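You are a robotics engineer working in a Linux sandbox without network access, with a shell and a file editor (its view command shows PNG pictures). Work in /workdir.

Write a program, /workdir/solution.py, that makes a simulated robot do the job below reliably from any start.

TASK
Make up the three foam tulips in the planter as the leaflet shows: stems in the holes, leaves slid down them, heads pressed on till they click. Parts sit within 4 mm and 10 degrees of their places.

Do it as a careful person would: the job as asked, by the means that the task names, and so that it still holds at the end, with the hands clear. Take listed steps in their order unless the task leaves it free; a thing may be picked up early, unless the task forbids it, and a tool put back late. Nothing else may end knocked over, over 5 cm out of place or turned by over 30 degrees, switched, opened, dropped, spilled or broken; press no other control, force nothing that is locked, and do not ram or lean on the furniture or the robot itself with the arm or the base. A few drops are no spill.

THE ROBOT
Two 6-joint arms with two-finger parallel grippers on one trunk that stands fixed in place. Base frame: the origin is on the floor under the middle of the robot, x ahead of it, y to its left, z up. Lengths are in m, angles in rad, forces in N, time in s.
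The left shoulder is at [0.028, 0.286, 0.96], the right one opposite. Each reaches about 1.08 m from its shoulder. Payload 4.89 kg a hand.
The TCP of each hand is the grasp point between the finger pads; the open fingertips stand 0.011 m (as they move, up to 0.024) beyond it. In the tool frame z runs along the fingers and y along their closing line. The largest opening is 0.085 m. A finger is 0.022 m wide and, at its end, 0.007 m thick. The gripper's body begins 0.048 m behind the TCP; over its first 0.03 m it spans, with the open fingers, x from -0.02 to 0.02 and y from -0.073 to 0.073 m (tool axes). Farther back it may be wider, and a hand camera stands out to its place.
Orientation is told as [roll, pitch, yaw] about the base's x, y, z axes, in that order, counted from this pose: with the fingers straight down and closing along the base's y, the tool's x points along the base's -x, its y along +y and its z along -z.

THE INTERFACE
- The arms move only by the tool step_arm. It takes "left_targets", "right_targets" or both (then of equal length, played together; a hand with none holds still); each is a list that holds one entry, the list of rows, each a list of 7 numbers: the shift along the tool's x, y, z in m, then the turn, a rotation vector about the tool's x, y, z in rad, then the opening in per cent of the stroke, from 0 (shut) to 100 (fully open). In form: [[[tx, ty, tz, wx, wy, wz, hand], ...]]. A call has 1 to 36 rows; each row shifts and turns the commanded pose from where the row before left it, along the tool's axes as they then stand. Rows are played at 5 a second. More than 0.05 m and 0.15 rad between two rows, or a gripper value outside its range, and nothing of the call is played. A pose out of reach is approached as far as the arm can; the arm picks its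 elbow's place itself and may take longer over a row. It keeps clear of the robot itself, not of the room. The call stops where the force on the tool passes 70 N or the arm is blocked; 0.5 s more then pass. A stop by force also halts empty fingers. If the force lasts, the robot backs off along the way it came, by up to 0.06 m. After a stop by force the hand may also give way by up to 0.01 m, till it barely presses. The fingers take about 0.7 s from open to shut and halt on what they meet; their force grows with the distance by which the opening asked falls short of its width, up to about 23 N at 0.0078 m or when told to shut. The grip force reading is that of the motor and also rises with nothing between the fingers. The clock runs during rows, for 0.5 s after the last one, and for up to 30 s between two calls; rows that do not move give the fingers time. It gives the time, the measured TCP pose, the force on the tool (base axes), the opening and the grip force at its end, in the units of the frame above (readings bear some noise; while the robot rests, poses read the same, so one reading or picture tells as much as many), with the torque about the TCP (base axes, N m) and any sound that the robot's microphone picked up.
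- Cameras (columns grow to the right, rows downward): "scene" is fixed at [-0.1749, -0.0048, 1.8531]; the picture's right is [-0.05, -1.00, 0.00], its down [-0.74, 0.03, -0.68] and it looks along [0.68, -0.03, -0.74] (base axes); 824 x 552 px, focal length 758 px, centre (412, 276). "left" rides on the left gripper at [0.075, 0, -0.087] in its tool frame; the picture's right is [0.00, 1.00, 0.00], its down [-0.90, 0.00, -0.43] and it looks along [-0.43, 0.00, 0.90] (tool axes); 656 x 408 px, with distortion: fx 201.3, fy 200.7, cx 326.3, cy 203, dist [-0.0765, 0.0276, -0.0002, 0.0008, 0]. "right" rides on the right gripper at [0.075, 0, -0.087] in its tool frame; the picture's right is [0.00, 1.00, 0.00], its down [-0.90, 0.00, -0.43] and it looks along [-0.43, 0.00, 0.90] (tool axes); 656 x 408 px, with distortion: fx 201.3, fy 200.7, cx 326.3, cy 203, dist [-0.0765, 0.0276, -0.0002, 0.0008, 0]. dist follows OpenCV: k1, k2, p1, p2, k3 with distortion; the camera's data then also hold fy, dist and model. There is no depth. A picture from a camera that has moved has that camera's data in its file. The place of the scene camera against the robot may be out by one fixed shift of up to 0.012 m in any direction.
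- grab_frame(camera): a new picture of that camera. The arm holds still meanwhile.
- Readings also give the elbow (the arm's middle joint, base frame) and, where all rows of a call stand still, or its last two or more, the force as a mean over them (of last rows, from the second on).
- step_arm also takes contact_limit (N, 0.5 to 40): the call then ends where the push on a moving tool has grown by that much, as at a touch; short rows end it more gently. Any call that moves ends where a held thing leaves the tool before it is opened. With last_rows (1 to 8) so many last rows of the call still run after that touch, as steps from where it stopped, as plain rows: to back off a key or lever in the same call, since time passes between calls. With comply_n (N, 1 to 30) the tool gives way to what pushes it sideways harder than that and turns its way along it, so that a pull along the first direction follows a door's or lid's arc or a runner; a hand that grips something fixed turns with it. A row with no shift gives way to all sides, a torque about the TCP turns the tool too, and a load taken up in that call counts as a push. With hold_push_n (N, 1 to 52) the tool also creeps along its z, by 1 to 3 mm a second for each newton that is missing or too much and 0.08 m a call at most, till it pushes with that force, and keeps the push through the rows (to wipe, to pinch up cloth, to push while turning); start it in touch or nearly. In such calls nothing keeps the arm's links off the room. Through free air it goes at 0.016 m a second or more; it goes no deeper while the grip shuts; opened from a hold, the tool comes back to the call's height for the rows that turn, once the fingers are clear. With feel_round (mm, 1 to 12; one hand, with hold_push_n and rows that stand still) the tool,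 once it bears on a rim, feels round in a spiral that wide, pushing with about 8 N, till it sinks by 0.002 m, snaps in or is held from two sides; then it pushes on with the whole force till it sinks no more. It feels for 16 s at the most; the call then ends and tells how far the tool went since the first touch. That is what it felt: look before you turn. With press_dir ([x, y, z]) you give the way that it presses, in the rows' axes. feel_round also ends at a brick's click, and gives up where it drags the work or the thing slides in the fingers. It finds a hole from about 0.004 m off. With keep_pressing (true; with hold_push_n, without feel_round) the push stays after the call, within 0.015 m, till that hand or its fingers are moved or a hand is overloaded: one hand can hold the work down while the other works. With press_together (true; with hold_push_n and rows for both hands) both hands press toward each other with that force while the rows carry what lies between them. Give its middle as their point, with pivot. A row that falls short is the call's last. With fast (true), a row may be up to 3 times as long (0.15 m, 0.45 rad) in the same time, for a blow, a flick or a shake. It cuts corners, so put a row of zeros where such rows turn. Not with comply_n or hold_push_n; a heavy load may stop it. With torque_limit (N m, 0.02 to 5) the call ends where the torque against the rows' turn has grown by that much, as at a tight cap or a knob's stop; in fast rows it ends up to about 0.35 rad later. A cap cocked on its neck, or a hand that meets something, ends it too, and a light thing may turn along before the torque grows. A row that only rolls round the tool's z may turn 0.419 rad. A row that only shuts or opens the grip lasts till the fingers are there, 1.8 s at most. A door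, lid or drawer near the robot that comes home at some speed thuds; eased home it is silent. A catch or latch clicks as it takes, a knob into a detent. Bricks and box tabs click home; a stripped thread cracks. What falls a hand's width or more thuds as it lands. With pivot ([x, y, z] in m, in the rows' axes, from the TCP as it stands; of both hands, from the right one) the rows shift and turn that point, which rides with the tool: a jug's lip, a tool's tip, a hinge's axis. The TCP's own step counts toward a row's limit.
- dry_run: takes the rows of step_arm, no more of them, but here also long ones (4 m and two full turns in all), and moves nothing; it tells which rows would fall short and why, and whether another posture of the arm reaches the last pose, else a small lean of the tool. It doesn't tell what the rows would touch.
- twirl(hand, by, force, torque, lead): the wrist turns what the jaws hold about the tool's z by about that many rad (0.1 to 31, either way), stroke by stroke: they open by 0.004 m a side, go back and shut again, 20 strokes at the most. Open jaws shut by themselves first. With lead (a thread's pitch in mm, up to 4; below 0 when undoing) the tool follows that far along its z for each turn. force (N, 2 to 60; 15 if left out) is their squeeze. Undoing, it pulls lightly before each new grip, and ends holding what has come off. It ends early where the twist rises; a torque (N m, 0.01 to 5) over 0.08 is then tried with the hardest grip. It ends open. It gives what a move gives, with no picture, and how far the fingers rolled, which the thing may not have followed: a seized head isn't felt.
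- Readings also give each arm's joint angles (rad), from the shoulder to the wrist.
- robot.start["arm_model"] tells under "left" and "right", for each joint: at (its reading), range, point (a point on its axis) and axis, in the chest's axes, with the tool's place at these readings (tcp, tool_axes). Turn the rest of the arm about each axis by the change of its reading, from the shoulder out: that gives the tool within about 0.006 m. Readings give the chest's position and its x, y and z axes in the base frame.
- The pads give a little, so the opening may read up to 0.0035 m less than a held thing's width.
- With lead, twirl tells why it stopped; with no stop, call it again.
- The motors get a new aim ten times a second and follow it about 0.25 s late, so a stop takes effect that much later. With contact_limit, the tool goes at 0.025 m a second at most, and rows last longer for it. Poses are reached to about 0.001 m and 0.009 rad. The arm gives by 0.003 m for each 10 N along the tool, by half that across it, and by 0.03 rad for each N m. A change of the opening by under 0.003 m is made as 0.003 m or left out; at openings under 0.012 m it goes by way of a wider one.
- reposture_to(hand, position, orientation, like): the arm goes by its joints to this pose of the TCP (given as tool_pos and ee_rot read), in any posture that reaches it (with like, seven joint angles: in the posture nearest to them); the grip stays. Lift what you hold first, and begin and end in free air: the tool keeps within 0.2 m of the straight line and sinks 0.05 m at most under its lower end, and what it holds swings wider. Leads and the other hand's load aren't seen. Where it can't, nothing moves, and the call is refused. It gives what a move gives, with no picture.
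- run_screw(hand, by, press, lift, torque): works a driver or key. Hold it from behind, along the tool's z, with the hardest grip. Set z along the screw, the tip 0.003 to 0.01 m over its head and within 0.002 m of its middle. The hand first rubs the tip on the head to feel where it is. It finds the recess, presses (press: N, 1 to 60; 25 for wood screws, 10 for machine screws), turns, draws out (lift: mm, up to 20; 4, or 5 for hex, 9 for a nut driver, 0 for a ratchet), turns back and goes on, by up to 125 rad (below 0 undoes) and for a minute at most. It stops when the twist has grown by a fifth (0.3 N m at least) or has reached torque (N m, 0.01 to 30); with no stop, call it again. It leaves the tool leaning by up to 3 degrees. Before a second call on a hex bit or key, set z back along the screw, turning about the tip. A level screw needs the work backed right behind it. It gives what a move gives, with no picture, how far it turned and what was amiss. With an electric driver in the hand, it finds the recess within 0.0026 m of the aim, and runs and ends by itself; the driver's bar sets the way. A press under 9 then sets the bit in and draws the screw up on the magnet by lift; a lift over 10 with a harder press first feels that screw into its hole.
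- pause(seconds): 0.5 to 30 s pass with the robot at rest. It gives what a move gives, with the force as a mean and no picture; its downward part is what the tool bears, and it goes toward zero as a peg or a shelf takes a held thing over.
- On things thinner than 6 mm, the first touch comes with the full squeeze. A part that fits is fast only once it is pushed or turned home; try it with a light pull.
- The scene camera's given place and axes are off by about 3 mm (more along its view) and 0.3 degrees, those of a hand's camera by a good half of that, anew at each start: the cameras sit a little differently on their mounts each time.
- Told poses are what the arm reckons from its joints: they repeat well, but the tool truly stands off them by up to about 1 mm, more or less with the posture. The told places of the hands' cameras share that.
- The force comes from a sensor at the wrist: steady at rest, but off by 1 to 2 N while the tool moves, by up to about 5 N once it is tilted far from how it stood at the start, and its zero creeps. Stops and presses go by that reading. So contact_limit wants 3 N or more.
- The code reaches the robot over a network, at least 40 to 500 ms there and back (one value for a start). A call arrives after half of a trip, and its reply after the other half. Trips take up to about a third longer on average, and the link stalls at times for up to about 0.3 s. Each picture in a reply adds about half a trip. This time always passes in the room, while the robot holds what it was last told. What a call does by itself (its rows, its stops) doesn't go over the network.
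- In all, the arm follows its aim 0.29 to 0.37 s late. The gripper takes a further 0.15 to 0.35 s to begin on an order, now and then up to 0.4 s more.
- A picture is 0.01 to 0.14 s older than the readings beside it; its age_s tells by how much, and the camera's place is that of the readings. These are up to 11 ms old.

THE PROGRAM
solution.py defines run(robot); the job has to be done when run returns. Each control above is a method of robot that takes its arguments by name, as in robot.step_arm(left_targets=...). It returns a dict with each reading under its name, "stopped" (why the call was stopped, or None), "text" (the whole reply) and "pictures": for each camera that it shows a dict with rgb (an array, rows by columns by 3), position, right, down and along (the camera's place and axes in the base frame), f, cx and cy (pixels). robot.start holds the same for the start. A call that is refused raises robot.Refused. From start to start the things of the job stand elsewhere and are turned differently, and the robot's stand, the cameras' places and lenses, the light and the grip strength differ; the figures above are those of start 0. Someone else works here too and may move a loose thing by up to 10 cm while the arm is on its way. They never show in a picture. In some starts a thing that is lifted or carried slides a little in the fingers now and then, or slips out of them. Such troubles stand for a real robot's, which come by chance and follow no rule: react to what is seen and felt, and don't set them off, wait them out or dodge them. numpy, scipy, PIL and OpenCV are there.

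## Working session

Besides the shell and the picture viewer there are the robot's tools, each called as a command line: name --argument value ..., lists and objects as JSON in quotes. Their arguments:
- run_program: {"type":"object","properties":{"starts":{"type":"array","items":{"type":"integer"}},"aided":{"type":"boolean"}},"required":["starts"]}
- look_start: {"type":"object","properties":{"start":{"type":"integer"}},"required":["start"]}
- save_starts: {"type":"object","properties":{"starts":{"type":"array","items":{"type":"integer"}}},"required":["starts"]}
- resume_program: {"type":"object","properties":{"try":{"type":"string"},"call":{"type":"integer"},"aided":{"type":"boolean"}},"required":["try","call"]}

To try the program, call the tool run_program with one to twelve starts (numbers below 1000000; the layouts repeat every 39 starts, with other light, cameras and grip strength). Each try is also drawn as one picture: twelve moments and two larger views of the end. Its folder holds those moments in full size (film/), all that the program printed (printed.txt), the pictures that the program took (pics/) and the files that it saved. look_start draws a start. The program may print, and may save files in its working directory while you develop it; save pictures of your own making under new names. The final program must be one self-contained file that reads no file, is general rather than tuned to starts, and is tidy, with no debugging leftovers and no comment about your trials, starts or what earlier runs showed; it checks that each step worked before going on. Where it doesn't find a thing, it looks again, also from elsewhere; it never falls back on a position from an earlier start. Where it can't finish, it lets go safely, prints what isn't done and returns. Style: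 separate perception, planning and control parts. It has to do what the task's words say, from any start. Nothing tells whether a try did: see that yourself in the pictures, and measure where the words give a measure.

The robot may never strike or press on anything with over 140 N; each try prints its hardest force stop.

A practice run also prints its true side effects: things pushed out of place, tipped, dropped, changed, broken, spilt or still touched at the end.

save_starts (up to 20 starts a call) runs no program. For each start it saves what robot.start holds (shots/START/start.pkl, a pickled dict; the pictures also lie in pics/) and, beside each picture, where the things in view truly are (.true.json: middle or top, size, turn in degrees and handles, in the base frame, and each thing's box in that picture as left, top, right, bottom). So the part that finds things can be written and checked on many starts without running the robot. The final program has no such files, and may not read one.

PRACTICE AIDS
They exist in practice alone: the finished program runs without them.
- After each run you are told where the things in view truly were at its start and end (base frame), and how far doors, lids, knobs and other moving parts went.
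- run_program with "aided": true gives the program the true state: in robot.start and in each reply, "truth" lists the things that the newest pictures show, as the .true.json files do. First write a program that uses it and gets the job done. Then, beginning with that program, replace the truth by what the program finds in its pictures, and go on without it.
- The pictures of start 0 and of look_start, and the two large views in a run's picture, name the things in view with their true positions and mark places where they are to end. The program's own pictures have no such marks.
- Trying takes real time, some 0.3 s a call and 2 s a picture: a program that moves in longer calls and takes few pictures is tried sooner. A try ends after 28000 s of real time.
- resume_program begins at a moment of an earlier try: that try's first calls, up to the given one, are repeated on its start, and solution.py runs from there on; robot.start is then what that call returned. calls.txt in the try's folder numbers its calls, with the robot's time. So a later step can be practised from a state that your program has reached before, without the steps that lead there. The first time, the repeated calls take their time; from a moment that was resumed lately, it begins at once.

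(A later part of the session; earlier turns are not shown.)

```bash
cd /workdir; cat src/5_control.py; cat dev/shim.py; cat dev/ed.py
```

```text
# =============================================================================
# Control
# =============================================================================

TOUCH = 3.5        # N
FIRM_GRIP = 6      # N


class Setback(Exception):
    """Something did not go as planned."""


class Arm:
    """One arm with its gripper and its camera."""

    def __init__(self, robot, side):
        self.robot, self.side = robot, side
        self.model, self.camera = ArmModel(robot.start, side), Camera()
        self.opening, self.load = STROKE, None
        self.calibrated = False
        self.clicks = 0
        self.read(robot.start)

    def read(self, reply):
        turn = Rotation.from_euler('xyz', reply[f'{self.side}_ee_rot']).as_rotvec()
        self.tool = pose(reply[f'{self.side}_tool_pos'], turn) @ DOWN
        self.joints = np.array(reply[f'{self.side}_joint angles'])[self.model.used]
        self.gap, self.squeeze = reply[f'{self.side}_finger_gap'], reply[f'{self.side}_grip_force']
        self.clicks += any(word in str(reply.get('heard')) for word in ('snap', 'click'))

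    @property
    def held(self):
        """The load, in the base frame."""
        return Thing(self.load.name, self.load.shape, self.tool @ self.load.place)

    def command(self, poses, openings, **options):
        """Leads the tool through poses, one a row. Returns why it was stopped, or None."""
        steps = inv(np.concatenate([[self.tool], poses[:-1]])) @ poses
        rows = np.column_stack([origin(steps), turn_of(steps), np.broadcast_to(100 * openings / STROKE, len(steps))])
        try:
            reply = self.robot.step_arm(**{f'{self.side}_targets': [rows.tolist()]}, **options)
        except self.robot.Refused as refusal:
            raise Setback(f'a move was refused: {refusal}') from refusal
        self.read(reply)
        log_move(self, poses[-1], reply, len(poses), options) #DEBUG
        return reply['stopped']

    def play(self, poses, **options):
        """Moves through any number of poses. Returns whether a touch, if asked for, stopped it."""
        for begin in range(0, len(poses), 36):
            stopped = self.command(poses[begin:begin + 36], self.opening, **options)
            if stopped and not (options and 'force' in stopped):
                raise Setback(f'a move was {stopped.split(";")[0]}')
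            if stopped:
                return True
        return False

    def follow(self, legs, step=45 * MM):
        """Moves through free air along legs of poses, slowing at the corners."""
        rows, here = [], self.tool
        for leg in legs:
            rows.append(paced(np.concatenate([[here], leg]), step, 0.135, eased=True))
            here = leg[-1]
        for path in (np.concatenate([*rows, [here]]), None):
            self.play(between(self.tool, here, 3) if path is None else path)
            miss = norm(origin(self.tool) - origin(here))
            if miss < 4 * MM:
                return
            if miss > 25 * MM:
                break
        raise Setback(f'the {self.side} arm fell short of its goal')

    def move(self, goal):
        self.follow([goal[None]], 25 * MM)

    def line_up(self, goal, tip=0 * Z):
        """Makes small moves till the point `tip` of the tool frame is just where `goal` has it."""
        for _ in range(3):
            if norm((apply(self.tool, tip[None]) - apply(goal, tip[None]))[0] * (1, 1, 0.5)) > 0.6 * MM:
                self.move(goal)

    def feel(self, goal, limit=TOUCH, step=2 * MM):
        """Moves slowly toward a pose till the push has grown by `limit`. Returns whether it was stopped."""
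        return self.play(paced(np.array([self.tool, goal]), step, 0.03), contact_limit=limit)

    def grip(self, opening, gently=False):
        """Sets the fingers, if need be in small steps so that they do not knock a light thing over."""
        if opening != self.opening:
            count = max(int(abs(opening - self.opening) / (4 * MM)), 1) if gently else 1
            openings = np.append(np.linspace(self.opening, opening, count + 1)[1:], opening)
            self.opening = opening
            if self.command(np.array([self.tool] * len(openings)), openings):
                self.command(np.array([self.tool] * 2), opening)

    def hold(self):
        """Tightens a slack grip. Returns whether there is something between the fingers."""
        for _ in range(2):
            if self.squeeze < FIRM_GRIP:
                self.grip(self.opening - 4 * MM if self.opening > 16 * MM else 0)
        return self.gap > 2 * MM and self.squeeze > 1

    def release(self, opening):
        """Lets go and draws the fingers back."""
        self.load = None
        self.grip(opening)
        self.move(self.tool @ rise(-60 * MM))

    def take_picture(self):
        return self.robot.grab_frame(camera=self.side)['pictures'][self.side]

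    def view(self, picture, *loads):
        return View(picture, self.camera, [Thing('hand', gripper(self.gap), self.tool), *loads])




# ---- development only -------------------------------------------------------
import pickle, time, traceback
REC = dict(pics=[], truth=[]); LOG = []; STATE = dict(truth=[], calls=0, clock=0, last={})
TRUE = {'stem': ('tulip stem', .07), 'leaf': ('tulip leaf sleeve', .0375), 'planter': ('tulip planter', .029), 'rack': ('stem rack', .016),
        'leaflet': ('leaflet', None), 'board': ('board', .013), **{h: ('tulip head', .03) for h in HEADS}}


def fmt(x):
    if isinstance(x, Thing):
        name, h = TRUE[x.name]; m = x.middle if h is None else origin(x.place @ rise(h))
        T = [t for t in STATE['truth'] if name in t['name']]
        if not T: return '<%s %s t%d y%d>' % (x.name, fmt(m * 1e3), tilt(x.place) / DEG, heading(x.place) / DEG)
        t = min(T, key=lambda t: norm(np.subtract(t['centre'], m)))
        y = ' y%.1f' % wrap(heading(x.place) / DEG - t['yaw'], 360 if x.name == 'planter' else 180) if x.name in ('leaf', 'planter', 'leaflet') and t['tilt'] < 20 else ''
        return '<%s e%s t%.1f/%.1f%s>' % (x.name, fmt((m - t['centre']) * 1e3), tilt(x.place) / DEG, t['tilt'], y)
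    if isinstance(x, np.ndarray): return '[' + ' '.join('%.1f' % v for v in x.ravel()) + ']'
    if isinstance(x, (float, np.floating)): return '%.2f' % x
    return str(x)


def log(*a): LOG.append('%3d p%-2d %s' % (STATE['calls'], len(REC['pics']) - 1, ' '.join(map(fmt, a))))


def log_move(arm, goal, reply, n, options):
    log('    mv', n, options.get('contact_limit', ''), 'e', (origin(arm.tool) - origin(goal)) / MM, norm(turn_of(inv(goal) @ arm.tool)) / DEG, 'F', np.array(reply[arm.side + '_wrist_force']),
        'gap', arm.gap / MM, reply[arm.side + '_grip_force'], 't', reply['clock'], (reply['stopped'] or '')[:75], reply.get('heard') or '')


def log_presence(view, bench):
    log('  pres', *['%s:%s' % (t.name[:2], fmt(p)) for t in bench.things([bench.leaflet]) for p in [presence(view, t, bench.things([t]))] if p is not None])


def log_held(job, view, part, quality, share):
    REC['pics'][-1].update(prior=job.arm.load.place.copy(), held=part.place.copy(), name=part.name)
    log('  held', quality, share, job.arm.gap / MM, part, 'd', (origin(part.place) - origin(job.arm.held.place)) / MM)


def log_end(job):
    b = job.bench
    if b and not STATE.get('ended'):
        STATE['ended'] = 1
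        for (n, h), p in b.fitted.items(): log('END', n, h, Thing(n, p.shape, b.seat(n, h)), b.error(p, h)[0] / MM, b.error(p, h)[1] / DEG, (n, h) not in job.presses)


FAULTS = dict(slide=0, drop=0, moved=0)
RNG = np.random.default_rng(int(time.time() * 1e6) % 2 ** 32)
_pick, _track = Job.pick, Job.track


def pick(job, grasp):
    STATE['slide'] = 0; STATE['drop'] = -1
    if RNG.random() < FAULTS['slide']:
        s = STATE['slide'] = RNG.uniform(5, 21) * MM; grasp.tool = rise(s) @ grasp.tool; log('FAULT slide', s / MM)
        if is_lying(grasp.part.place): grasp.tool = rise(-s) @ grasp.tool; STATE['slide'] = 0
    elif RNG.random() < FAULTS['drop']:
        STATE['drop'] = RNG.choice([0, 1, 1, 1]); log('FAULT drop', STATE['drop'])
    elif RNG.random() < FAULTS['moved']:
        a = RNG.uniform(0, 6.28); d = pose(RNG.uniform(.015, .1) * np.array([np.cos(a), np.sin(a), 0])); log('FAULT moved', origin(d) / MM)
        grasp.tool = d @ grasp.tool; grasp.part.place = d @ grasp.part.place
    _pick(job, grasp)


def track(job, view):
    arm = job.arm
    if STATE.get('slide'): arm.load.place = inv(arm.tool) @ rise(STATE['slide']) @ arm.tool @ arm.load.place; REC['pics'][-1]['slide'] = STATE['slide']; STATE['slide'] = 0
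    _track(job, view)
    if STATE.get('drop') == 0:
        STATE['drop'] = -1; o = arm.opening; arm.grip(opening_for(arm.load.width)); arm.grip(o)
    elif STATE.get('drop') == 1: STATE['drop'] = 2


def command(arm, poses, openings, **options):
    if STATE.get('drop') == 2 and arm.load and len(poses) > 8 and not options:
        STATE['drop'] = -1; k = RNG.integers(0, int(len(poses) * .6)); openings = np.full(len(poses), float(openings)); openings[k:k + 3] = opening_for(arm.load.width); log('FAULT dropping', k, len(poses))
    return _command(arm, poses, openings, **options)


def fit_load(job):
    if RNG.random() < FAULTS['moved'] / 4:
        a = RNG.uniform(0, 6.28); d = pose(RNG.uniform(.01, .06) * np.array([np.cos(a), np.sin(a), 0])); log('FAULT planter', origin(d) / MM)
        job.bench.move_planter(d @ job.bench.planter.place @ spin(RNG.normal() * .1))
    _fit_load(job)


_command, _fit_load = Arm.command, Job.fit_load
Job.pick, Job.track, Arm.command, Job.fit_load = pick, track, command, fit_load


class Tap:
    def __init__(s, robot):
        s.r = robot; s.start = robot.start; s.Refused = robot.Refused; s.job = None; s.note(robot.start)
        REC['start'] = {k: v for k, v in robot.start.items() if k != 'pictures'}

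    def note(s, r):
        for c, p in (r.get('pictures') or {}).items():
            p = dict(p); p['png'] = cv2.imencode('.png', p.pop('rgb'))[1]; p.update(side=c, truth=r.get('truth'), call=STATE['calls'])
            j = s.job
            if j:
                for a in j.arms:
                    if a.side == c: p.update(tool=a.tool, gap=a.gap, seat=a.camera.seat, cast=a.camera.cast)
                if j.bench: p['things'] = [(t.name, t.place.copy()) for t in [j.bench.table] + j.bench.things()]; p['fitted'] = list(j.bench.fitted)
                if j.arm and j.arm.load: p['load'] = (j.arm.load.name, j.arm.load.place.copy(), j.arm.load.width)
            REC['pics'].append(p)
        if r.get('truth') and r.get('pictures'):
            new = r['truth']; old = [t for t in STATE['truth'] if not any(u['name'] == t['name'] and norm(np.subtract(u['centre'], t['centre'])) < .012 for u in new)]
            STATE['truth'] = new + (old if not (s.job and s.job.bench and s.job.bench.surveyed) else [])

    def __getattr__(s, name):
        def call(**kw):
            STATE['calls'] += 1; r = getattr(s.r, name)(**kw); s.note(r); return r
        return call


def run(robot):
    tap = Tap(robot); t0 = time.time()
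    try:
        tap.job = Job(tap); tap.job.run()
    except BaseException as e:
        log('EXC', traceback.format_exc()); print('EXC', repr(e)[:200])
    finally:
        log('real', time.time() - t0, 'cpu', time.process_time())
        open('log.txt', 'w').write('\n'.join(LOG) + '\n'); pickle.dump(REC, open('rec.pkl', 'wb'))
def sub(f,*pairs):
    import glob
    f=glob.glob('/workdir/src/%s_*.py'%f)[0] if isinstance(f,int) else f; s=open(f).read()
    for a,b in zip(pairs[::2],pairs[1::2]):
        assert s.count(a)==1,(s.count(a),a); s=s.replace(a,b)
    open(f,'w').write(s)
def cut(f,a,b,new):
    import glob
    f=glob.glob('/workdir/src/%s_*.py'%f)[0] if isinstance(f,int) else f; s=open(f).read()
    i=s.index(a); j=s.index(b,i+1) if b else len(s); open(f,'w').write(s[:i]+new+s[j:])
```

```bash
cd /workdir; sed -n 1,270p src/6_job.py
```

```text
# =============================================================================
# The job
# =============================================================================

CRAMPED = 9                 # the cost of a plan from which on it is better to make room first
PATIENCE = 14               # how many actions in a row may bring no progress
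LEAF_TOLERANCE = 5 * DEG    # errors beyond these two are corrected
HEAD_TOLERANCE = 2.9 * MM
PRESSES = (26, 33, 40)      # N


class Job:
    def __init__(self, robot):
        self.robot = robot
        self.arms = [Arm(robot, side) for side in ('left', 'right')]
        self.scene = Camera()
        self.bench = self.arm = self.planner = None
        self.pending = None     # the step whose part is thought to be in the planter but was not seen there
        self.presses = {}       # for each head that is set on but has not clicked: the forces left to try
        self.trued = False      # whether the tulips have been set right since a part was last added
        self.scans = 0

    # --- Getting about ---------------------------------------------------------------------------

    def use(self, arm):
        """Makes `arm` the working one and parks the other."""
        other, = (each for each in self.arms if each is not arm)
        self.arm, self.planner = other, Planner(other, arm, self.bench)
        self.travel(other.model.tools(other.model.parked[None])[0], other.model.parked)
        self.arm, self.planner = arm, Planner(arm, other, self.bench)

    def travel(self, goal, joints=None):
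        legs = self.planner.route(goal, joints)
        if legs is None and self.bench.surveyed and self.look_at_planter([(0, 0.35, -1)], distance=0.39):
            legs = self.planner.route(goal, joints)
        if legs is None:
            raise Setback('there is no free way')
        self.arm.follow(legs)

    def look(self):
        """A view from the working hand, whose load is checked in it."""
        arm, picture = self.arm, self.arm.take_picture()
        if arm.load is None:
            return arm.view(picture)
        self.track(arm.view(picture))
        return arm.view(picture, arm.held)

    def look_at(self, target, distance, toward, facing=None):
        """A list with one view of the target, or with none if the hand cannot get there."""
        for goal in self.planner.viewpoints(target, distance, toward, facing):
            legs = self.planner.route(goal)
            if legs:
                self.arm.follow(legs)
                return [self.look()]
        return []

    def look_at_planter(self, directions, height=0, distance=0.21):
        planter = self.bench.planter.place
        return [view for toward in directions
                for view in self.look_at(origin(hole_pose(planter, 1)) + height * Z, distance, planter[:3, :3] @ toward)]

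    # --- Finding things --------------------------------------------------------------------------

    def find_bench(self):
        """Finds the planter, the table and the leaflet, raising the hands for new pictures if need be."""
        pictures = self.robot.start['pictures']
        for _ in range(4):
            views = [View(pictures['scene'], self.scene)] + [arm.view(pictures[arm.side]) for arm in self.arms]
            planter, score = find_planter(views, (0.6, 0), 1.0)
            if score > 0.45:
                break
            for arm in self.arms:
                arm.move(pose([-0.03, 0.08 if arm.side == 'left' else -0.08, 0.06]) @ arm.tool)
            pictures = {name: self.robot.grab_frame(camera=name)['pictures'][name] for name in pictures}
        else:
            raise Setback('the planter is not to be seen')
        learn_cast(views, origin(planter), 0.2)
        table, _ = find_table(views, planter)
        if planter[:3, 1] @ table[:3, 1] < 0:
            planter = planter @ spin(np.pi)
        self.bench = Bench(table, find_leaflet(views, table), planter)
        log('bench', score, self.bench.planter, self.bench.leaflet) #DEBUG
        middle = origin(planter) + 0.1 * table[:3, 0]
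        self.use(min(self.arms, key=lambda arm: norm(arm.model.points[0] - middle)))

    def scan(self):
        """Views all along the table, each time from another side."""
        table, slant = self.bench.table.place, (0, 0.35, -0.35)[self.scans % 3]
        self.scans += 1
        return [view for along in (0.33, 0.155, -0.02, -0.195, -0.37)
                for view in self.look_at(origin(table @ pose([along + slant / 10, -0.05, 0])), 0.39,
                                         table[:3, :3] @ (slant, 0.35, -1), heading(table) + np.pi / 2)]

    def locate_planter(self, views):
        """Finds the planter anew if it is not where it was, and measures it. Returns close views of it."""
        bench = self.bench
        planter, quality = fit_planter(views, bench.planter.place, bench.fitted.values())
        if quality < 0.5:
            planter, _ = find_planter(views, origin(bench.planter.place), 0.3, [bench.leaflet])
            if planter[:3, 0] @ bench.planter.place[:3, 0] < 0:
                planter = planter @ spin(np.pi)
            bench.move_planter(planter)
            planter, quality = fit_planter(views, planter, bench.fitted.values())
        log('planter q', quality) #DEBUG
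        if quality < 0.35:
            raise Setback('the planter is not to be seen')
        bench.move_planter(planter)
        close = self.look_at_planter([(0.45, 0, -1), (0, 0.8, -1), (0, 0.2, -1), (-0.45, 0, -1)])
        if not self.arm.calibrated:
            learn_cast(views + close, origin(planter), 0.2)
            marks = hole_marks(views + close, planter, [bench.leaflet, *bench.fitted.values()])
            if len(marks) < 6:
                raise Setback('the holes are not to be seen')
            bench.move_planter(calibrate(views + close, planter, marks))
            self.arm.calibrated = True
            log('planter', len(close), len(marks), origin(self.arm.camera.seat) / MM, turn_of(self.arm.camera.seat) / DEG) #DEBUG
        else:
            self.check_planter(close)
        log('planter', bench.planter) #DEBUG
        return close

    def check_planter(self, views):
        """Makes sure that the planter is where it was, and follows it if it has been nudged."""
        bench = self.bench
        if all(presence(view, bench.planter, []) is None for view in views):
            return
        planter, quality = fit_planter(views, bench.planter.place, bench.fitted.values())
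        change = inv(bench.planter.place) @ planter
        log('  planter', quality, origin(change) / MM, heading(change) / DEG) #DEBUG
        bench.planter_lost = quality < 0.4
        if bench.planter_lost:
            raise Setback('the planter is no longer where it was')
        if norm(origin(change)) > 1.5 * MM or abs(heading(change)) > 1.2 * DEG:
            bench.move_planter(planter)

    def face_planter(self, views):
        """Settles which side of the planter is its front, by the print on it."""
        bench = self.bench
        for toward in (None, (0, -0.9, -1), (0.5, 1, -1), (-0.5, 1, -1)):
            views = views + self.look_at_planter([toward] if toward else [])
            for turn in (0, np.pi):
                side = bench.planter.place @ spin(turn)
                printed = print_on_side(views, side, [bench.leaflet])
                if printed is not None:
                    log('print', turn, printed) #DEBUG
                    bench.move_planter(side if printed > 0.02 else side @ spin(np.pi))
                    return
        raise Setback("the planter's sides are not to be seen")

    def survey(self):
        """Finds where everything is."""
        arm, bench = self.arm, self.bench
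        if arm.load is None:
            arm.grip(STROKE)
        views = self.scan()
        if not bench.surveyed:
            bench.leaflet.place = find_leaflet(views, bench.table.place)
        close = self.locate_planter(views)
        if not bench.surveyed:
            self.face_planter(views + close)
        if self.pending and arm.load is None:
            self.confirm(close)
        views += close
        bench.holders, bench.loose = [], []
        bench.holders = find_holders(views, bench.table.place, bench.things())
        for name in ('yellow', 'pink', 'white', 'leaf', 'stem'):
            count = len(bench.wanted(name)) - bool(arm.load and arm.load.name == name)
            bench.loose += find_parts(name, views, bench.things(), bench.table, bench.on_table, count)
        bench.surveyed = True
        log('stock', *bench.holders, *bench.loose) #DEBUG

    def measure(self, views, step):
        """Measures the part of a step in the planter. Returns it, or None if it does not show there."""
        bench, (name, hole) = self.bench, step
        known = bench.fitted.get(step)
        part, others = Thing(name, PARTS[name], known.place if known else bench.seat(*step)), bench.things([known])
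        part.place, quality = fit_planted(views, part, hole_pose(bench.planter.place, hole), others)
        shares = [share for view in views for share in [presence(view, part, others)] if share is not None]
        log('  measure', step, quality, np.array(shares), part, 'off', bench.error(part, hole)[0] / MM, bench.error(part, hole)[1] / DEG) #DEBUG
        return part if quality > 0.35 and np.mean(shares or [1]) > 0.5 else None

    def confirm(self, views):
        """Counts the pending step as done if its part shows in its place."""
        part = self.measure(views, self.pending)
        if part:
            self.bench.fitted[self.pending], self.pending, self.trued = part, None, False
        return part is not None

    # --- Picking up and setting down -------------------------------------------------------------

    def pick(self, grasp):
        arm, bench, part = self.arm, self.bench, grasp.part
        log('PICK', part, grasp.cost, 'slant', tilt(grasp.load.place @ DOWN) / DEG, 'w', grasp.width / MM) #DEBUG
        arm.grip(opening_for(grasp.width))
        self.travel(grasp.standoff)
        view, others, former = self.look(), bench.things([part]), part.place
        part.place, quality = fit_loose(view, part, others)
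        share = presence(view, part, others)
        log('  refit', quality, share, part) #DEBUG
        if quality < 0.35 or (share is not None and share < 0.2):
            raise Setback(f'the {part.name} part is no longer where it was')
        tool = part.place @ inv(former) @ grasp.tool
        arm.move(tool @ rise(-STANDOFF))
        if arm.feel(tool, 5, 5 * MM) and norm(origin(arm.tool) - origin(tool)) > 3 * MM:
            arm.move(tool @ rise(-STANDOFF))
            raise Setback(f'something is in the way of the {part.name} part')
        arm.line_up(tool)
        arm.grip(squeeze_for(part.name, grasp.width), gently=part.name != 'stem')
        if not arm.hold():
            arm.release(opening_for(grasp.width))
            raise Setback(f'the fingers missed the {part.name} part')
        arm.load = Grasp(0, part, arm.tool, grasp.width).load
        arm.load.place[1, 3] = (inv(tool) @ part.place)[1, 3]
        bench.loose.remove(part)
        arm.feel(rise(30 * MM) @ tool, 8, 3 * MM)
        arm.move(rise(75 * MM) @ tool)
        self.look()

    def track(self, view):
        """Measures how the load sits in the fingers. It may have slid down at any time since the last look."""
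        arm, load = self.arm, self.arm.load
        former_down = arm.tool[:3, :3] @ load.down
        place, quality = fit_held(view, arm.held, arm.gap, [-Z, former_down][:1 + (former_down[2] > -0.94)])
        log_held(self, view, Thing(load.name, load.shape, place), quality, None) #DEBUG
        load.place, load.down, load.sure = inv(arm.tool) @ place, -arm.tool[2, :3], quality > 0.33
        if not arm.hold():
            arm.load = None
            raise Setback(f'the {load.name} part is not in the hand')

    def set_down(self):
        """Puts the load on a free part of the table, if possible where it can be taken up well."""
        arm, load, planner = self.arm, self.arm.load, self.planner
        places = planner.resting_places(load)
        handy = (place for place in places[:6] if planner.plan(Thing(load.name, load.shape, place))[0] < CRAMPED)
        for place in itertools.chain(handy, places):
            tool = place @ inv(load.place)
            legs = planner.route(rise(50 * MM) @ tool)
            if legs:
                arm.follow(legs)
                if not arm.feel(rise(8 * MM) @ tool, step=4 * MM):
                    arm.feel(rise(-8 * MM) @ tool, step=1.5 * MM)
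                part = arm.held
                log('SET DOWN', part, origin(part.place)[2] - origin(place)[2]) #DEBUG
                self.bench.loose.append(part)
                self.pending = None
                arm.release(opening_for(load.width))
                return
        raise Setback(f'there is nowhere to put the {load.name} part')

    def make_room(self, parts, limit):
        """Carries one of these cramped parts to a free place, or else a part near them. Returns whether it did."""
        def distance(part):
            return min(norm(part.middle - cramped.middle) for cramped in parts)

        near = sorted((part for part in self.bench.loose if part not in parts and distance(part) < 0.12), key=distance)
        for group in (parts, *([part] for part in near)):
            grasps = [grasp for part in group if part.name != 'stem' or is_lying(part.place)
                      for grasp in self.planner.grasps(part) + self.planner.holds(part) if grasp.cost < limit]
            for grasp in sorted(grasps, key=lambda grasp: grasp.cost)[:8]:
                if self.planner.can_come_to(grasp):
                    self.pick(grasp)
                    self.set_down()
                    return True
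        return False

    # --- Fitting ---------------------------------------------------------------------------------

    def find_socket(self, views, hole):
        """Measures where the load is to enter."""
        bench, name = self.bench, self.arm.load.name
```

```bash
cd /workdir; sed -n 271,521p src/6_job.py
```

```text
        self.check_planter(views[-1:])
        if name == 'stem':
            mouth = hole_pose(bench.planter.place, hole)
            spot = find_hole(views[-1], mouth, bench.fitted.values())
            log('  hole', None if spot is None else (spot - origin(mouth)) / MM) #DEBUG
            return mouth if spot is None else at(spot + 2 * MM * Z, mouth)
        stem = bench.fitted['stem', hole]
        place, quality = fit_planted(views, stem, hole_pose(bench.planter.place, hole), bench.things([stem]))
        stem.place = place if quality > 0.25 else stem.place
        log('  stem', quality, stem) #DEBUG
        return bench.socket(name, hole)[0]

    def enter(self, hole, turn):
        """Lines the load up over its socket and feels it in. Returns whether it went in."""
        arm, load = self.arm, self.arm.load
        socket, depth = self.bench.socket(load.name, hole)

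        def over(height):
            return socket @ rise(height) @ spin(turn) @ inv(load.place)

        def reached():
            return (origin(socket) - origin(arm.held.place))[2]

        self.travel(over(HOVER + 35 * MM))
        high = self.look()
        socket = self.find_socket([high], hole)
        for aside in np.array([0, 0, 0, 2.5, -2.5, 5, -5]) * MM:
            arm.feel(over(HOVER), 6, 5 * MM)
            low = self.look()
            if not load.sure:
                return False
            socket, sight = self.find_socket([high, low], hole), origin(arm.held.place) - origin(low.place)
            socket = pose(aside * sight * (1, 1, 0) / norm(sight[:2])) @ socket
            if not arm.feel(over(6 * MM), step=4 * MM):
                arm.line_up(over(6 * MM), origin(load.place))
                arm.feel(over(-11 * MM))
            log('  ENTER', aside / MM, reached() / MM) #DEBUG
            if reached() > 7 * MM:
                if load.name == 'stem':
                    arm.feel(over(-depth + 6 * MM), 6, 4 * MM)
                    arm.feel(over(-depth - 5 * MM))
                    log('  HOME', reached() / MM) #DEBUG
                    return True
                socket = at(origin(self.bench.seat('stem', hole) @ rise(STEM_LENGTH)), socket)
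                # A leaf slides on freely, but a head has to come to rest on the stem's tip.
                borne = arm.feel(over(-depth - 7 * MM * (load.name in HEADS)), 4, 1.5 * MM)
                log('  HOME', reached() / MM, borne) #DEBUG
                if reached() > 0.6 * depth and (borne or load.name == 'leaf'):
                    return True
            elif reached() < -3 * MM:
                # An early touch means that the load has slid down in the fingers.
                load.place = inv(arm.tool) @ rise(reached()) @ arm.held.place
            arm.feel(rise((HOVER + reached()).clip(5 * MM)) @ arm.tool, 15, 4 * MM)
        return False

    def fit_load(self):
        """Brings the load to its place, or sets it down to be taken afresh."""
        arm, load, clicks = self.arm, self.arm.load, self.arm.clicks
        _, hole, turn = self.planner.placing(load)
        if hole is not None and load.sure:
            self.pending = (load.name, hole)
            if self.enter(hole, turn):
                if load.name in HEADS and arm.clicks == clicks:
                    self.presses[self.pending] = list(PRESSES)
                arm.release(load.release)
                if not self.confirm([self.look()]):
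                    raise Setback(f'the {load.name} part does not show in its place')
                return
            if load.name == 'stem':
                raise Setback('the stem did not go in')
        self.set_down()
        self.survey()

    def fetch(self, name):
        """Picks up a part of this kind, or makes it easier to pick up."""
        parts = [part for part in self.bench.loose if part.name == name]
        if not parts:
            raise Setback(f'no {name} part is to be seen')
        cost, grasp = min(map(self.planner.plan, parts), key=first)
        if cost < CRAMPED or not self.make_room(parts, cost - 3):
            if np.isfinite(cost):
                self.pick(grasp)
                return
            self.use(self.planner.other)
        self.survey()

    # --- Finishing -------------------------------------------------------------------------------

    def inspect(self):
        """Measures the leaves and heads in the planter from above."""
        bench = self.bench
        views = self.look_at_planter([(0, 0.45, -1), (0.35, 0, -1), (-0.35, 0, -1)], 0.08, 0.2)
        self.check_planter(views)
        for step in [step for step in bench.fitted if step[0] != 'stem']:
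            part = self.measure(views, step)
            if part is None:
                del bench.fitted[step]
                self.pending = step
                raise Setback(f'the {step[0]} part no longer shows in its place')
            bench.fitted[step] = part

    def turn_leaf(self, step):
        """Turns a leaf on its stem toward the way it should stand, by closing the fingers round one blade."""
        arm, leaf = self.arm, self.bench.fitted[step]
        tool = self.planner.pinch(leaf, np.clip(-self.bench.error(leaf, step[1])[1], -20 * DEG, 20 * DEG))
        log('PINCH', step, None if tool is None else tilt(tool @ DOWN) / DEG) #DEBUG
        if tool is not None:
            arm.grip(PINCH_OPENING)
            self.travel(tool @ rise(-50 * MM))
            if not arm.feel(tool, step=4 * MM):
                arm.line_up(tool)
                arm.grip(PINCH_GAP)
            arm.release(PINCH_OPENING)

    def press(self, step, force=None):
        """Sets the shut fingertips on a head, draws it over the middle of its hole and, if asked, presses it on."""
        arm, bench, head, clicks = self.arm, self.bench, self.bench.fitted[step], self.arm.clicks
        tool = self.planner.thumb(head)
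        if tool is None:
            raise Setback(f'the {head.name} head cannot be reached')
        arm.grip(0)
        self.travel(rise(50 * MM) @ tool)
        view = self.look()
        self.check_planter([view])
        head.place = (self.measure([view], step) or head).place
        top, proper = [origin(place @ rise(HEAD_HEIGHT)) for place in (head.place, bench.seat(*step))]
        tool = at(top + fingertip(0) * Z, tool)
        arm.feel(rise(8 * MM) @ tool, step=4 * MM)
        arm.line_up(at([*top[:2], origin(arm.tool)[2]], tool))
        if arm.feel(rise(-6 * MM) @ tool, step=1 * MM):
            log('  TOUCH', (origin(arm.tool) - origin(tool)) / MM, 'drag', (proper - top) / MM) #DEBUG
            # A leaning stem falls back the way it came unless it is drawn a little past the middle.
            aim = proper + 0.2 * (proper - top)
            arm.feel(at([*aim[:2], origin(arm.tool)[2] - 1 * MM], tool), 12, 1 * MM)
            if force:
                arm.feel(rise(-30 * MM) @ arm.tool, force, 1 * MM)
                log('  PRESS', force, (origin(arm.tool) - origin(tool)) / MM, arm.clicks - clicks) #DEBUG
        if force:
            self.presses[step].remove(force)
        if arm.clicks > clicks:
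            self.presses.pop(step, None)
        arm.feel(rise(12 * MM) @ arm.tool, 40, 2 * MM)
        arm.move(rise(35 * MM) @ arm.tool)

    def true_up(self):
        """Turns the leaves till they stand as the leaflet shows, and sets upright any tulip that leans."""
        for rounds_left in range(5, -1, -1):
            self.inspect()
            errors = {step: self.bench.error(part, step[1]) for step, part in self.bench.fitted.items()}
            turned = [step for step, (_, turn) in errors.items() if step[0] == 'leaf' and abs(turn) > LEAF_TOLERANCE]
            leaning = [step for step, (shift, _) in errors.items() if step[0] in HEADS and shift > HEAD_TOLERANCE]
            if not (rounds_left and turned + leaning):
                break
            for step in turned:
                self.turn_leaf(step)
            for step in leaning:
                self.press(step)
        self.trued = True

    # --- The whole -------------------------------------------------------------------------------

    def advance(self):
        """Does what is due next. Returns False once nothing is."""
        due = [name for name, hole in STEPS if (name, hole) not in self.bench.fitted]
        unpressed = [step for step in self.bench.fitted if self.presses.get(step)]
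        if self.arm.load:
            self.fit_load()
        elif unpressed:
            self.press(unpressed[0], self.presses[unpressed[0]][0])
        elif not self.trued and set(due) in (set(HEADS), set()):
            self.true_up()
        elif due:
            self.fetch(due[0])
        else:
            return False
        return True

    def recover(self):
        """Backs off, and takes stock of the load and the bench."""
        arm = self.arm
        arm.feel(rise(40 * MM) @ arm.tool if arm.load else arm.tool @ rise(-40 * MM), 15, 5 * MM)
        if arm.load:
            self.look()
        if arm.load is None or self.bench.planter_lost:
            self.survey()

    def work(self):
        self.find_bench()
        in_doubt, most, patience = True, 0, PATIENCE
        while patience:
            try:
                if in_doubt:
                    self.recover()
                in_doubt = False
                if not self.advance():
                    return
            except Setback as setback:
                print(f'Setback: {setback}')
                log('SETBACK', setback) #DEBUG
                in_doubt = True
            patience = PATIENCE if len(self.bench.fitted) > most else patience - 1
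            most = max(most, len(self.bench.fitted))
        raise Setback('no more progress is being made')

    def let_go(self):
        """Puts down what is still in the hand: on a free place if there is one, else on whatever is below."""
        arm = self.arm
        if arm.load:
            try:
                self.set_down()
            except Setback:
                arm.feel(rise(TABLE_TOP - arm.held.cloud[:, 2].min()) @ arm.tool, step=4 * MM)
                arm.release(STROKE)

    def withdraw(self):
        arm = self.arm
        if arm:
            self.let_go()
            arm.grip(STROKE)
            self.travel(arm.model.tools(arm.model.parked[None])[0], arm.model.parked)

    def shortcomings(self):
        """What is not as the task asks."""
        for step in STEPS:
            part = self.bench and self.bench.fitted.get(step)
            label = f'the {step[0]}{" head" * (step[0] in HEADS)} of tulip {step[1] + 1}'
            if not part:
                yield f'{label} is not fitted'
                continue
            shift, turn = self.bench.error(part, step[1])
            if shift > 4 * MM:
                yield f'{label} is {shift / MM:.1f} mm from its place'
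            if step[0] == 'leaf' and abs(turn) > 10 * DEG:
                yield f'{label} is turned by {abs(turn) / DEG:.0f} degrees'
            if step in self.presses:
                yield f'{label} did not click'

    def run(self):
        for stage in (self.work, self.withdraw):
            try:
                stage()
            except Setback as setback:
                print(f'Stopping: {setback}')
                log('STOP', setback) #DEBUG
            log_end(self) #DEBUG
        missing = list(self.shortcomings())
        print(f'Not done: {"; ".join(missing)}.' if missing else 'The three tulips are made up.')


def run(robot):
    Job(robot).run()
```

```bash
cd /workdir; cat dev/t32.py; echo ----; cat dev/t31.py; echo ----; cat dev/mkheld.py; echo ----; cat dev/t26.py; echo ---; cat dev/t27.py; echo ---; cat dev/rec.py; cat dev/lib.py; cat dev/summ.sh
```

```text
from rec import *
S=[q for q in pickle.load(open('held.pkl','rb')) if q['name']=='stem']
def view(q):
    q=dict(q); q['rgb']=cv2.imdecode(q['png'],1); cam=Camera(); cam.seat=q['seat']; cam.cast=q['cast']
    return View(q,cam,[Thing('hand',gripper(q['gap']),q['tool'])])
def line(v,P,hs):
    toward=origin(v.place)-origin(P); toward-=axis(P)*(toward@axis(P)); toward/=norm(toward)
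    return v.project(apply(P,np.outer(hs,Z))+3*MM*toward)[None]
if __name__=='__main__':
    hs=np.arange(-40,170,.5)*MM; cols=[];c2=[]
    for q in S[::2]:
        v=view(q); P=q['held']; P=pose(axis(P)*((origin(q['true'])-origin(P))@axis(P)))@P
        px=line(v,P,hs); rgb=sample(v.rgb,px)[0]; cols.append(rgb)
        ch=sample(v.chroma,px)[0]-v.camera.cast; c2.append(np.stack([128-200*ch[:,0]*-1,128-200*ch[:,0]*-1,128-200*ch[:,0]*-1],-1))
    a=(255*(np.array(cols).clip(0,255)/255)**.6).astype(np.uint8).transpose(1,0,2)[::-1]; b=np.array(c2).clip(0,255).astype(np.uint8).transpose(1,0,2)[::-1]
    im=np.vstack([np.repeat(a,8,1),np.repeat(b,8,1)]).copy()
    for h in (0,126,140):
        for o in (0,420): im[o+420-int((h+40)*2),::6]=(255,0,0)
    C.save('a',im); print(len(S))
----
from rec import *
from t20 import crop
ims=[]
for a in sys.argv[1:]:
    d,i=a.split(':'); R=Rec(d); v=R.view(int(i)); p=v.p
    im=crop(v,[Thing('',PARTS[p['name']],p['held'])] if 'held' in p else [],k=3.2,c=(326,190),r=(33,105)); cv2.putText(im,a[-10:],(4,14),0,.45,(255,255,0),1); ims.append(im)
C.save('a',C.grid(ims,6))
----
from rec import *
H={'stem':('tulip stem',.07),'leaf':('leaf sleeve',.0375),**{h:('head',.03) for h in HEADS}}
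out=[]
for d in sorted(glob.glob('/workdir/runs/01[1-9]_*')):
    R=Rec(os.path.basename(d))
    for i,p in enumerate(R.pics[:200]):
        if 'held' in p and p.get('truth'):
            name=p['name']; key,h=H[name]; P=p['held']; c=origin(P@rise(h))
            T=[t for t in p['truth'] if key in t['name']]
            if not T: continue
            t=min(T,key=lambda t:norm(np.subtract(t['centre'],c))); e=np.subtract(t['centre'],c)
            if norm(e)>.03 or (name=="stem" and "101" in d and i>23): continue
            if abs(tilt(P)/DEG-t['tilt'])>4: continue
            v=R.view(i); q={k:p[k] for k in p if k not in('rgb','truth','things')}; q.update(seat=v.camera.seat,cast=v.camera.cast,true=pose(e)@P,h=h,id=os.path.basename(d)+':%d'%i)
            out.append(q)
pickle.dump(out,open('held.pkl','wb'))
import collections; print(collections.Counter((q['name'] if q['name'] not in HEADS else 'head',bool(is_lying(q['true']))) for q in out))
----
from rec import *
import multiprocessing as mp
S=[q for q in pickle.load(open('held.pkl','rb')) if q['name']!='stem']
def view(q):
    q=dict(q); q['rgb']=cv2.imdecode(q['png'],1); cam=Camera(); cam.seat=q['seat']; cam.cast=q['cast']
    return View(q,cam,[Thing('hand',gripper(q['gap']),q['tool'])])
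def one(k):
    q=S[k]; v=view(q); rng=np.random.default_rng(k); name=q['name']; out=[]
    for s in (0,rng.uniform(6,21)*MM):
        prior=pose(rng.normal(size=3)*.7*MM)@rise(s)@q['true']; shape=PARTS[name]
        if name in HEADS: shape=squashed(shape,q['tool'][:3,1]@prior[:3,:3],q['gap']+.5*MM)
        play=4*DEG if name=='leaf' else 1*DEG; fits=[]
        for slide in np.arange(0,25,3)*MM:
            start=rise(-slide)@prior
            frame=pose(origin(start),Rotation.align_vectors([origin(start)-origin(v.place)],[Z])[0].as_rotvec())
            place,quality=fit(shape,start,[v],[2*MM,2*MM,.1*MM,play,play,play],frame,reach=8)
            fits.append((slide,quality,norm(origin(place)-origin(start)),*(origin(place)-origin(q['true']))))
        sight=origin(prior)-origin(v.place)
        out.append((k,name,s,np.degrees(np.arccos(-sight[2]/norm(sight))),np.array(fits),q['id']))
    return out
if __name__=='__main__':
    with mp.Pool(2) as p: res=sum(p.map(one,range(len(S))),[])
    pickle.dump(res,open('heldres.pkl','wb'))
---
import pickle,numpy as np
np.set_printoptions(precision=1,suppress=True,linewidth=170)
res=pickle.load(open('heldres.pkl','rb'))
for lat,pen in ((.025,.08),(.025,.05),(.025,.12),(.015,.08),(.04,.08),(.015,.12)):
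  for kind in ('leaf','head'):
    for sl in (0,1):
        E=[]
        for k,name,s,ang,f,id in res:
            if (name=='leaf')!=(kind=='leaf') or (s>0)!=sl: continue
            r=f[:,1]-f[:,2]/lat-pen*(f[:,0]>0); b=f[r.argmax()]; E.append((np.hypot(b[3],b[4])*1e3,abs(b[5])*1e3,b[1]))
            if (lat,pen)==(.025,.08) and (E[-1][0]>4.5 or E[-1][1]>7 or b[1]<.4): print('   ',id,name,'s%.0f ang%.0f'%(s*1e3,ang),'chose',b[0]*1e3,b[3:]*1e3,'q',np.round(f[:,1]*100))
        E=np.array(E); print(lat,pen,kind,sl,len(E),'lat',np.percentile(E[:,0],[50,90,98,100]),'z',np.percentile(E[:,1],[50,90,98,100]),'q',np.percentile(E[:,2],[0,2,50])*100)
---
from lib import *
SH={'table':TABLE,'leaflet':LEAFLET,'planter':PLANTER,'rack':RACK,'board':BOARD,**PARTS}
class FakeArm:
    def __init__(s,st,side):
        s.model=ArmModel(st,side); s.tool=tool_of(st,side); s.joints=np.array(st[side+'_joint angles'])[s.model.used]; s.gap=.085; s.side=side; s.load=None
    def goto(s,T,q=None):
        s.tool=T; s.joints=s.model.solve(T[None])[0][0] if q is None else q
class Rec:
    def __init__(s,d):
        d=glob.glob('/workdir/runs/'+d)[0]; s.r=pickle.load(open(d+'/rec.pkl','rb')); s.pics=s.r['pics']; s.start=s.r['start']; s.cams={c:Camera() for c in('scene','left','right')}
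    def view(s,i,own=True):
        p=s.pics[i]; p['rgb']=cv2.imdecode(p['png'],1); c=p['side']; cam=s.cams[c]
        if own and c!='scene':
            q=[q for q in s.pics if q['side']==c][-1]
            if 'seat' in q: cam.seat=q['seat']; cam.cast=q['cast']
        hand=[] if c=='scene' else [Thing('hand',gripper(p.get('gap',.085)),p['tool'] if 'tool' in p else tool_of(s.start,c))]
        v=View(p,cam,hand); v.p=p; return v
    def bench(s,i):
        p=s.pics[i]; T=[Thing(n,SH[n],P) for n,P in p['things']]; B=Bench(T[0].place,T[1].place,T[2].place); k=len(p['fitted'])
        rest=T[3:len(T)-k]; B.holders=[t for t in rest if t.name in('rack','board')]; B.loose=[t for t in rest if t.name in PARTS]
        B.fitted=dict(zip(p['fitted'],T[len(T)-k:])); B.surveyed=True; return B
    def planner(s,i):
        p=s.pics[i]; w=p['side']; o='left' if w=='right' else 'right'; A={k:FakeArm(s.start,k) for k in(w,o)}
        q=A[o].model.parked; A[o].goto(A[o].model.tools(q[None])[0],q); A[w].goto(p['tool']); A[w].gap=p['gap']
        return Planner(A[w],A[o],s.bench(i))
def why(P,tool,gap,close=()):
    q,st=P.model.solve(tool[None]); hand=gripper(gap); out={'strain':round(float(st[0]),1),'all':round(float(P.clearance(tool[None],q,gap,close)[0])*1e3,1)}
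    out['floor']=round((apply(tool,np.vstack(hand.corners))[:,2].min()-TABLE_TOP)*1e3,1)
    balls=P.model.balls(q)[0]
    for t in P.bench.things():
        pts=apply(inv(tool),t.cloud); d=hand.distance(pts); b=(cKDTree(t.cloud).query(balls)[0]-P.model.ball_radii).min()
        if d.min()<.012: out[t.name+'@']=(round(d.min()*1e3,1),np.round(pts[d.argmin()]*1e3).tolist())
        if b<.025: out[t.name+'_arm']=round(b*1e3)
    out['trunk']=round(float((TRUNK.distance(balls[8:])-P.model.ball_radii[8:]).min())*1e3)
    return {k:(float(v) if isinstance(v,np.floating) else v) for k,v in out.items()}
import sys,glob,pickle,time,os
for f in sorted(glob.glob('/workdir/src/[0-9]_*.py')): exec(compile(open(f).read(),f,'exec'))
import cam as C
log=lambda *a:None
from truth import truth
np.set_printoptions(precision=2,suppress=True,linewidth=170)
def tool_of(r,side): return pose(r[side+'_tool_pos'],Rotation.from_euler('xyz',r[side+'_ee_rot']).as_rotvec())@DOWN
def start_views(s):
    st=pickle.load(open(f'/workdir/shots/{s}/start.pkl','rb')); cams={c:Camera() for c in st['pictures']}
    return st,cams,[View(p,cams[c],[] if c=='scene' else [Thing('hand',gripper(.085),tool_of(st,c))]) for c,p in st['pictures'].items()]
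def tpose(t,h): return pose(np.array(t['centre'])-Z*h)@spin(t['yaw']*DEG)
def overlay(view,items,k=4,r=45,centre=None,others=(),gamma=.8):
    c=view.project(items[0].middle if centre is None else centre); M=np.array([[-1/k,0,c[0]+r],[0,-1/k,c[1]+r]])
    im=cv2.warpAffine((255*(view.rgb/255)**gamma).astype(np.uint8),M,(int(2*r*k),)*2,flags=cv2.INTER_CUBIC|cv2.WARP_INVERSE_MAP)
    for t in items:
        pts,n,col=outline(view,t.shape,t.place,others)
        for q in (c+r-view.project(pts))*k: cv2.circle(im,tuple(np.round(q).astype(int)),1,(255,0,0),-1)
    return im
#!/bin/bash
# summ.sh RUN : short summary of each try's log
for d in /workdir/runs/$1_start*; do
  echo "== $(basename $d): calls $(tail -1 $d/log.txt | awk '{print $1, "real", $4, "cpu", $6}') picks $(grep -c PICK $d/log.txt) setdown $(grep -c 'SET DOWN' $d/log.txt) pinch $(grep -c PINCH $d/log.txt) touch $(grep -c TOUCH $d/log.txt) enter $(grep -c ENTER $d/log.txt) thud $(grep -c thud $d/log.txt) | $(tail -1 $d/printed.txt | cut -c1-100)"
  grep -E 'SETBACK|STOP|EXC|FAULT' $d/log.txt | cut -c1-130 | head -${2:-12}
done
```

```bash
cd /workdir/dev; python t32.py; grep -v '    mv' ../runs/014_start101/log.txt | sed -n 1,60p | cut -c1-170; ls ../view
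```

```text
280
  0 p2  bench 0.92 <planter e[0.9 1.1 0.0] t0.0/0.0 y0.0> <leaflet [731.4 -545.9 852.5] t0 y-90>
 12 p7  planter q 0.67
 21 p11 planter 4 24 [-0.6 -0.7 -1.8] [-0.1 -0.1 0.2]
 21 p11 planter <planter e[-0.8 -0.8 0.0] t0.0/0.0 y0.2>
 21 p11 print 0 0.05
 21 p11   cand yellow 0.60 0.77 <yellow e[-0.1 -0.6 -1.1] t0.8/0.0>
 21 p11   cand pink 0.60 0.75 <pink e[-1.6 -2.1 1.3] t0.4/0.0>
 21 p11   cand white 0.60 0.74 <white e[0.7 -1.1 -1.4] t0.9/0.0>
 21 p11   cand leaf 0.60 0.84 <leaf e[-0.4 -1.0 -0.7] t0.1/0.0 y-0.7>
 21 p11   cand leaf 0.60 0.82 <leaf e[-0.1 -2.1 -0.8] t0.3/0.0 y0.4>
 21 p11   cand leaf 0.60 0.78 <leaf e[-0.0 -1.4 -0.7] t0.5/0.0 y0.3>
 21 p11   cand stem 0.60 0.87 <stem e[0.3 -1.3 -0.4] t1.2/1.0>
 21 p11   cand stem 0.60 0.87 <stem e[0.2 -1.5 -0.4] t1.1/1.0>
 21 p11   cand stem 0.60 0.87 <stem e[0.4 -2.1 -0.1] t0.7/1.0>
 21 p11 stock <rack e[-0.1 3.1 0.0] t0.0/0.0> <board e[-4.1 -2.9 3.0] t0.0/0.0> <board e[-1.1 -5.9 0.0] t0.0/0.0> <yellow e[-0.1 -0.6 -1.1] t0.8/0.0> <pink e[-1.6 -2.1 1.
 21 p11 PICK <stem e[0.4 -2.1 -0.1] t0.7/1.0> 0.07 slant 0.00 w 6.00
 24 p12   refit 0.67 0.70 <stem e[0.4 -1.2 -0.1] t1.0/1.0>
 30 p13   held 0.50 None 5.60 <stem e[0.5 -0.7 6.3] t0.8/1.0> d [0.0 -0.5 -0.0]
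 32 p14   held 0.65 None 5.60 <stem e[-0.5 -1.5 6.8] t0.7/0.0> d [-0.7 -0.8 0.0]
 32 p14   planter 0.83 [0.1 -0.1 -0.0] 0.03
 32 p14   hole [-0.2 0.0 -2.0]
 34 p15   held 0.67 None 5.60 <stem e[-0.5 -1.6 7.2] t0.3/1.0> d [-0.6 -0.0 0.0]
 34 p15   planter 0.69 [0.2 0.4 -0.0] 0.13
 34 p15   hole None
 36 p15   ENTER 0.00 10.66
 38 p15   HOME 41.36
 41 p16   measure ('stem', 0) 0.73 [1.0] <stem e[0.1 -1.4 0.0] t0.6/0.0> off 0.36 -0.00
 41 p16 PICK <stem e[-0.7 -2.3 -0.4] t1.2/1.0> 0.09 slant 0.00 w 6.00
 43 p17   refit 0.79 1.00 <stem e[0.7 -0.5 -0.3] t1.3/1.0>
 50 p18   held 0.65 None 6.00 <stem e[1.1 -0.6 -0.3] t0.8/1.0> d [0.8 -0.1 -0.0]
 52 p19   held 0.66 None 6.00 <stem e[1.0 -1.0 -0.8] t0.6/1.0> d [-0.4 0.2 0.0]
 52 p19   planter 0.88 [0.0 -0.1 0.0] 0.10
 52 p19   hole [-0.1 -0.4 -2.0]
 54 p20   held 0.70 None 6.00 <stem e[1.2 -0.4 -0.2] t0.1/1.0> d [-0.0 0.0 0.0]
 54 p20   planter 0.81 [-0.6 -0.1 0.0] 0.12
 54 p20   hole None
 59 p20   ENTER 0.00 11.45
 61 p20   HOME 48.25
 64 p21   measure ('stem', 2) 0.82 [1.0] <stem e[-0.5 -0.3 0.0] t0.9/0.0> off 0.72 0.00
 64 p21 PICK <stem e[-0.8 -1.5 -0.4] t1.1/2.0> 0.10 slant 0.00 w 6.00
 66 p22   refit 0.79 0.96 <stem e[0.2 -1.4 -0.4] t1.3/2.0>
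 72 p23   held 0.50 None 5.60 <stem e[0.7 -1.4 21.2] t1.2/2.0> d [-0.6 -0.6 0.0]
 74 p24   held 0.69 None 5.60 <stem e[-2.1 -0.9 20.6] t2.3/1.0> d [-5.0 0.2 0.1]
 74 p24   planter 0.90 [-0.0 -0.1 -0.0] -0.01
 74 p24   hole None
 76 p25   held 0.61 None 5.60 <stem e[-2.9 -0.8 21.2] t0.9/2.0> d [-1.4 -0.6 0.0]
 76 p25   planter 0.79 [-0.6 0.1 -0.0] 0.07
 76 p25   hole None
 77 p25   ENTER 0.00 -20.86
 80 p26   held 0.57 None 5.60 <stem e[-7.5 -1.5 0.0] t3.2/2.0> d [-8.3 -0.4 0.2]
 80 p26   planter 0.91 [-0.3 -0.2 -0.0] 0.09
 80 p26   hole None
 85 p26   ENTER 0.00 0.43
 88 p27   held 0.50 None 5.60 <stem e[-7.6 -1.2 -0.0] t0.1/5.0> d [0.1 0.4 -0.0]
 88 p27   planter 0.92 [-0.4 -0.2 -0.0] 0.15
 88 p27   hole None
 93 p27   ENTER 0.00 0.54
 96 p28   held 0.52 None 5.60 <stem e[-8.1 -1.0 -0.0] t0.2/5.0> d [0.0 0.2 0.0]
 96 p28   planter 0.90 [0.1 -0.1 -0.0] 0.06
 96 p28   hole None
a.png
b.png
s41.png
s58.png
sheet0.png
sheet1.png
sheet2.png
sheet3.png
sheet4.png
sheet5.png
sheet6.png
```

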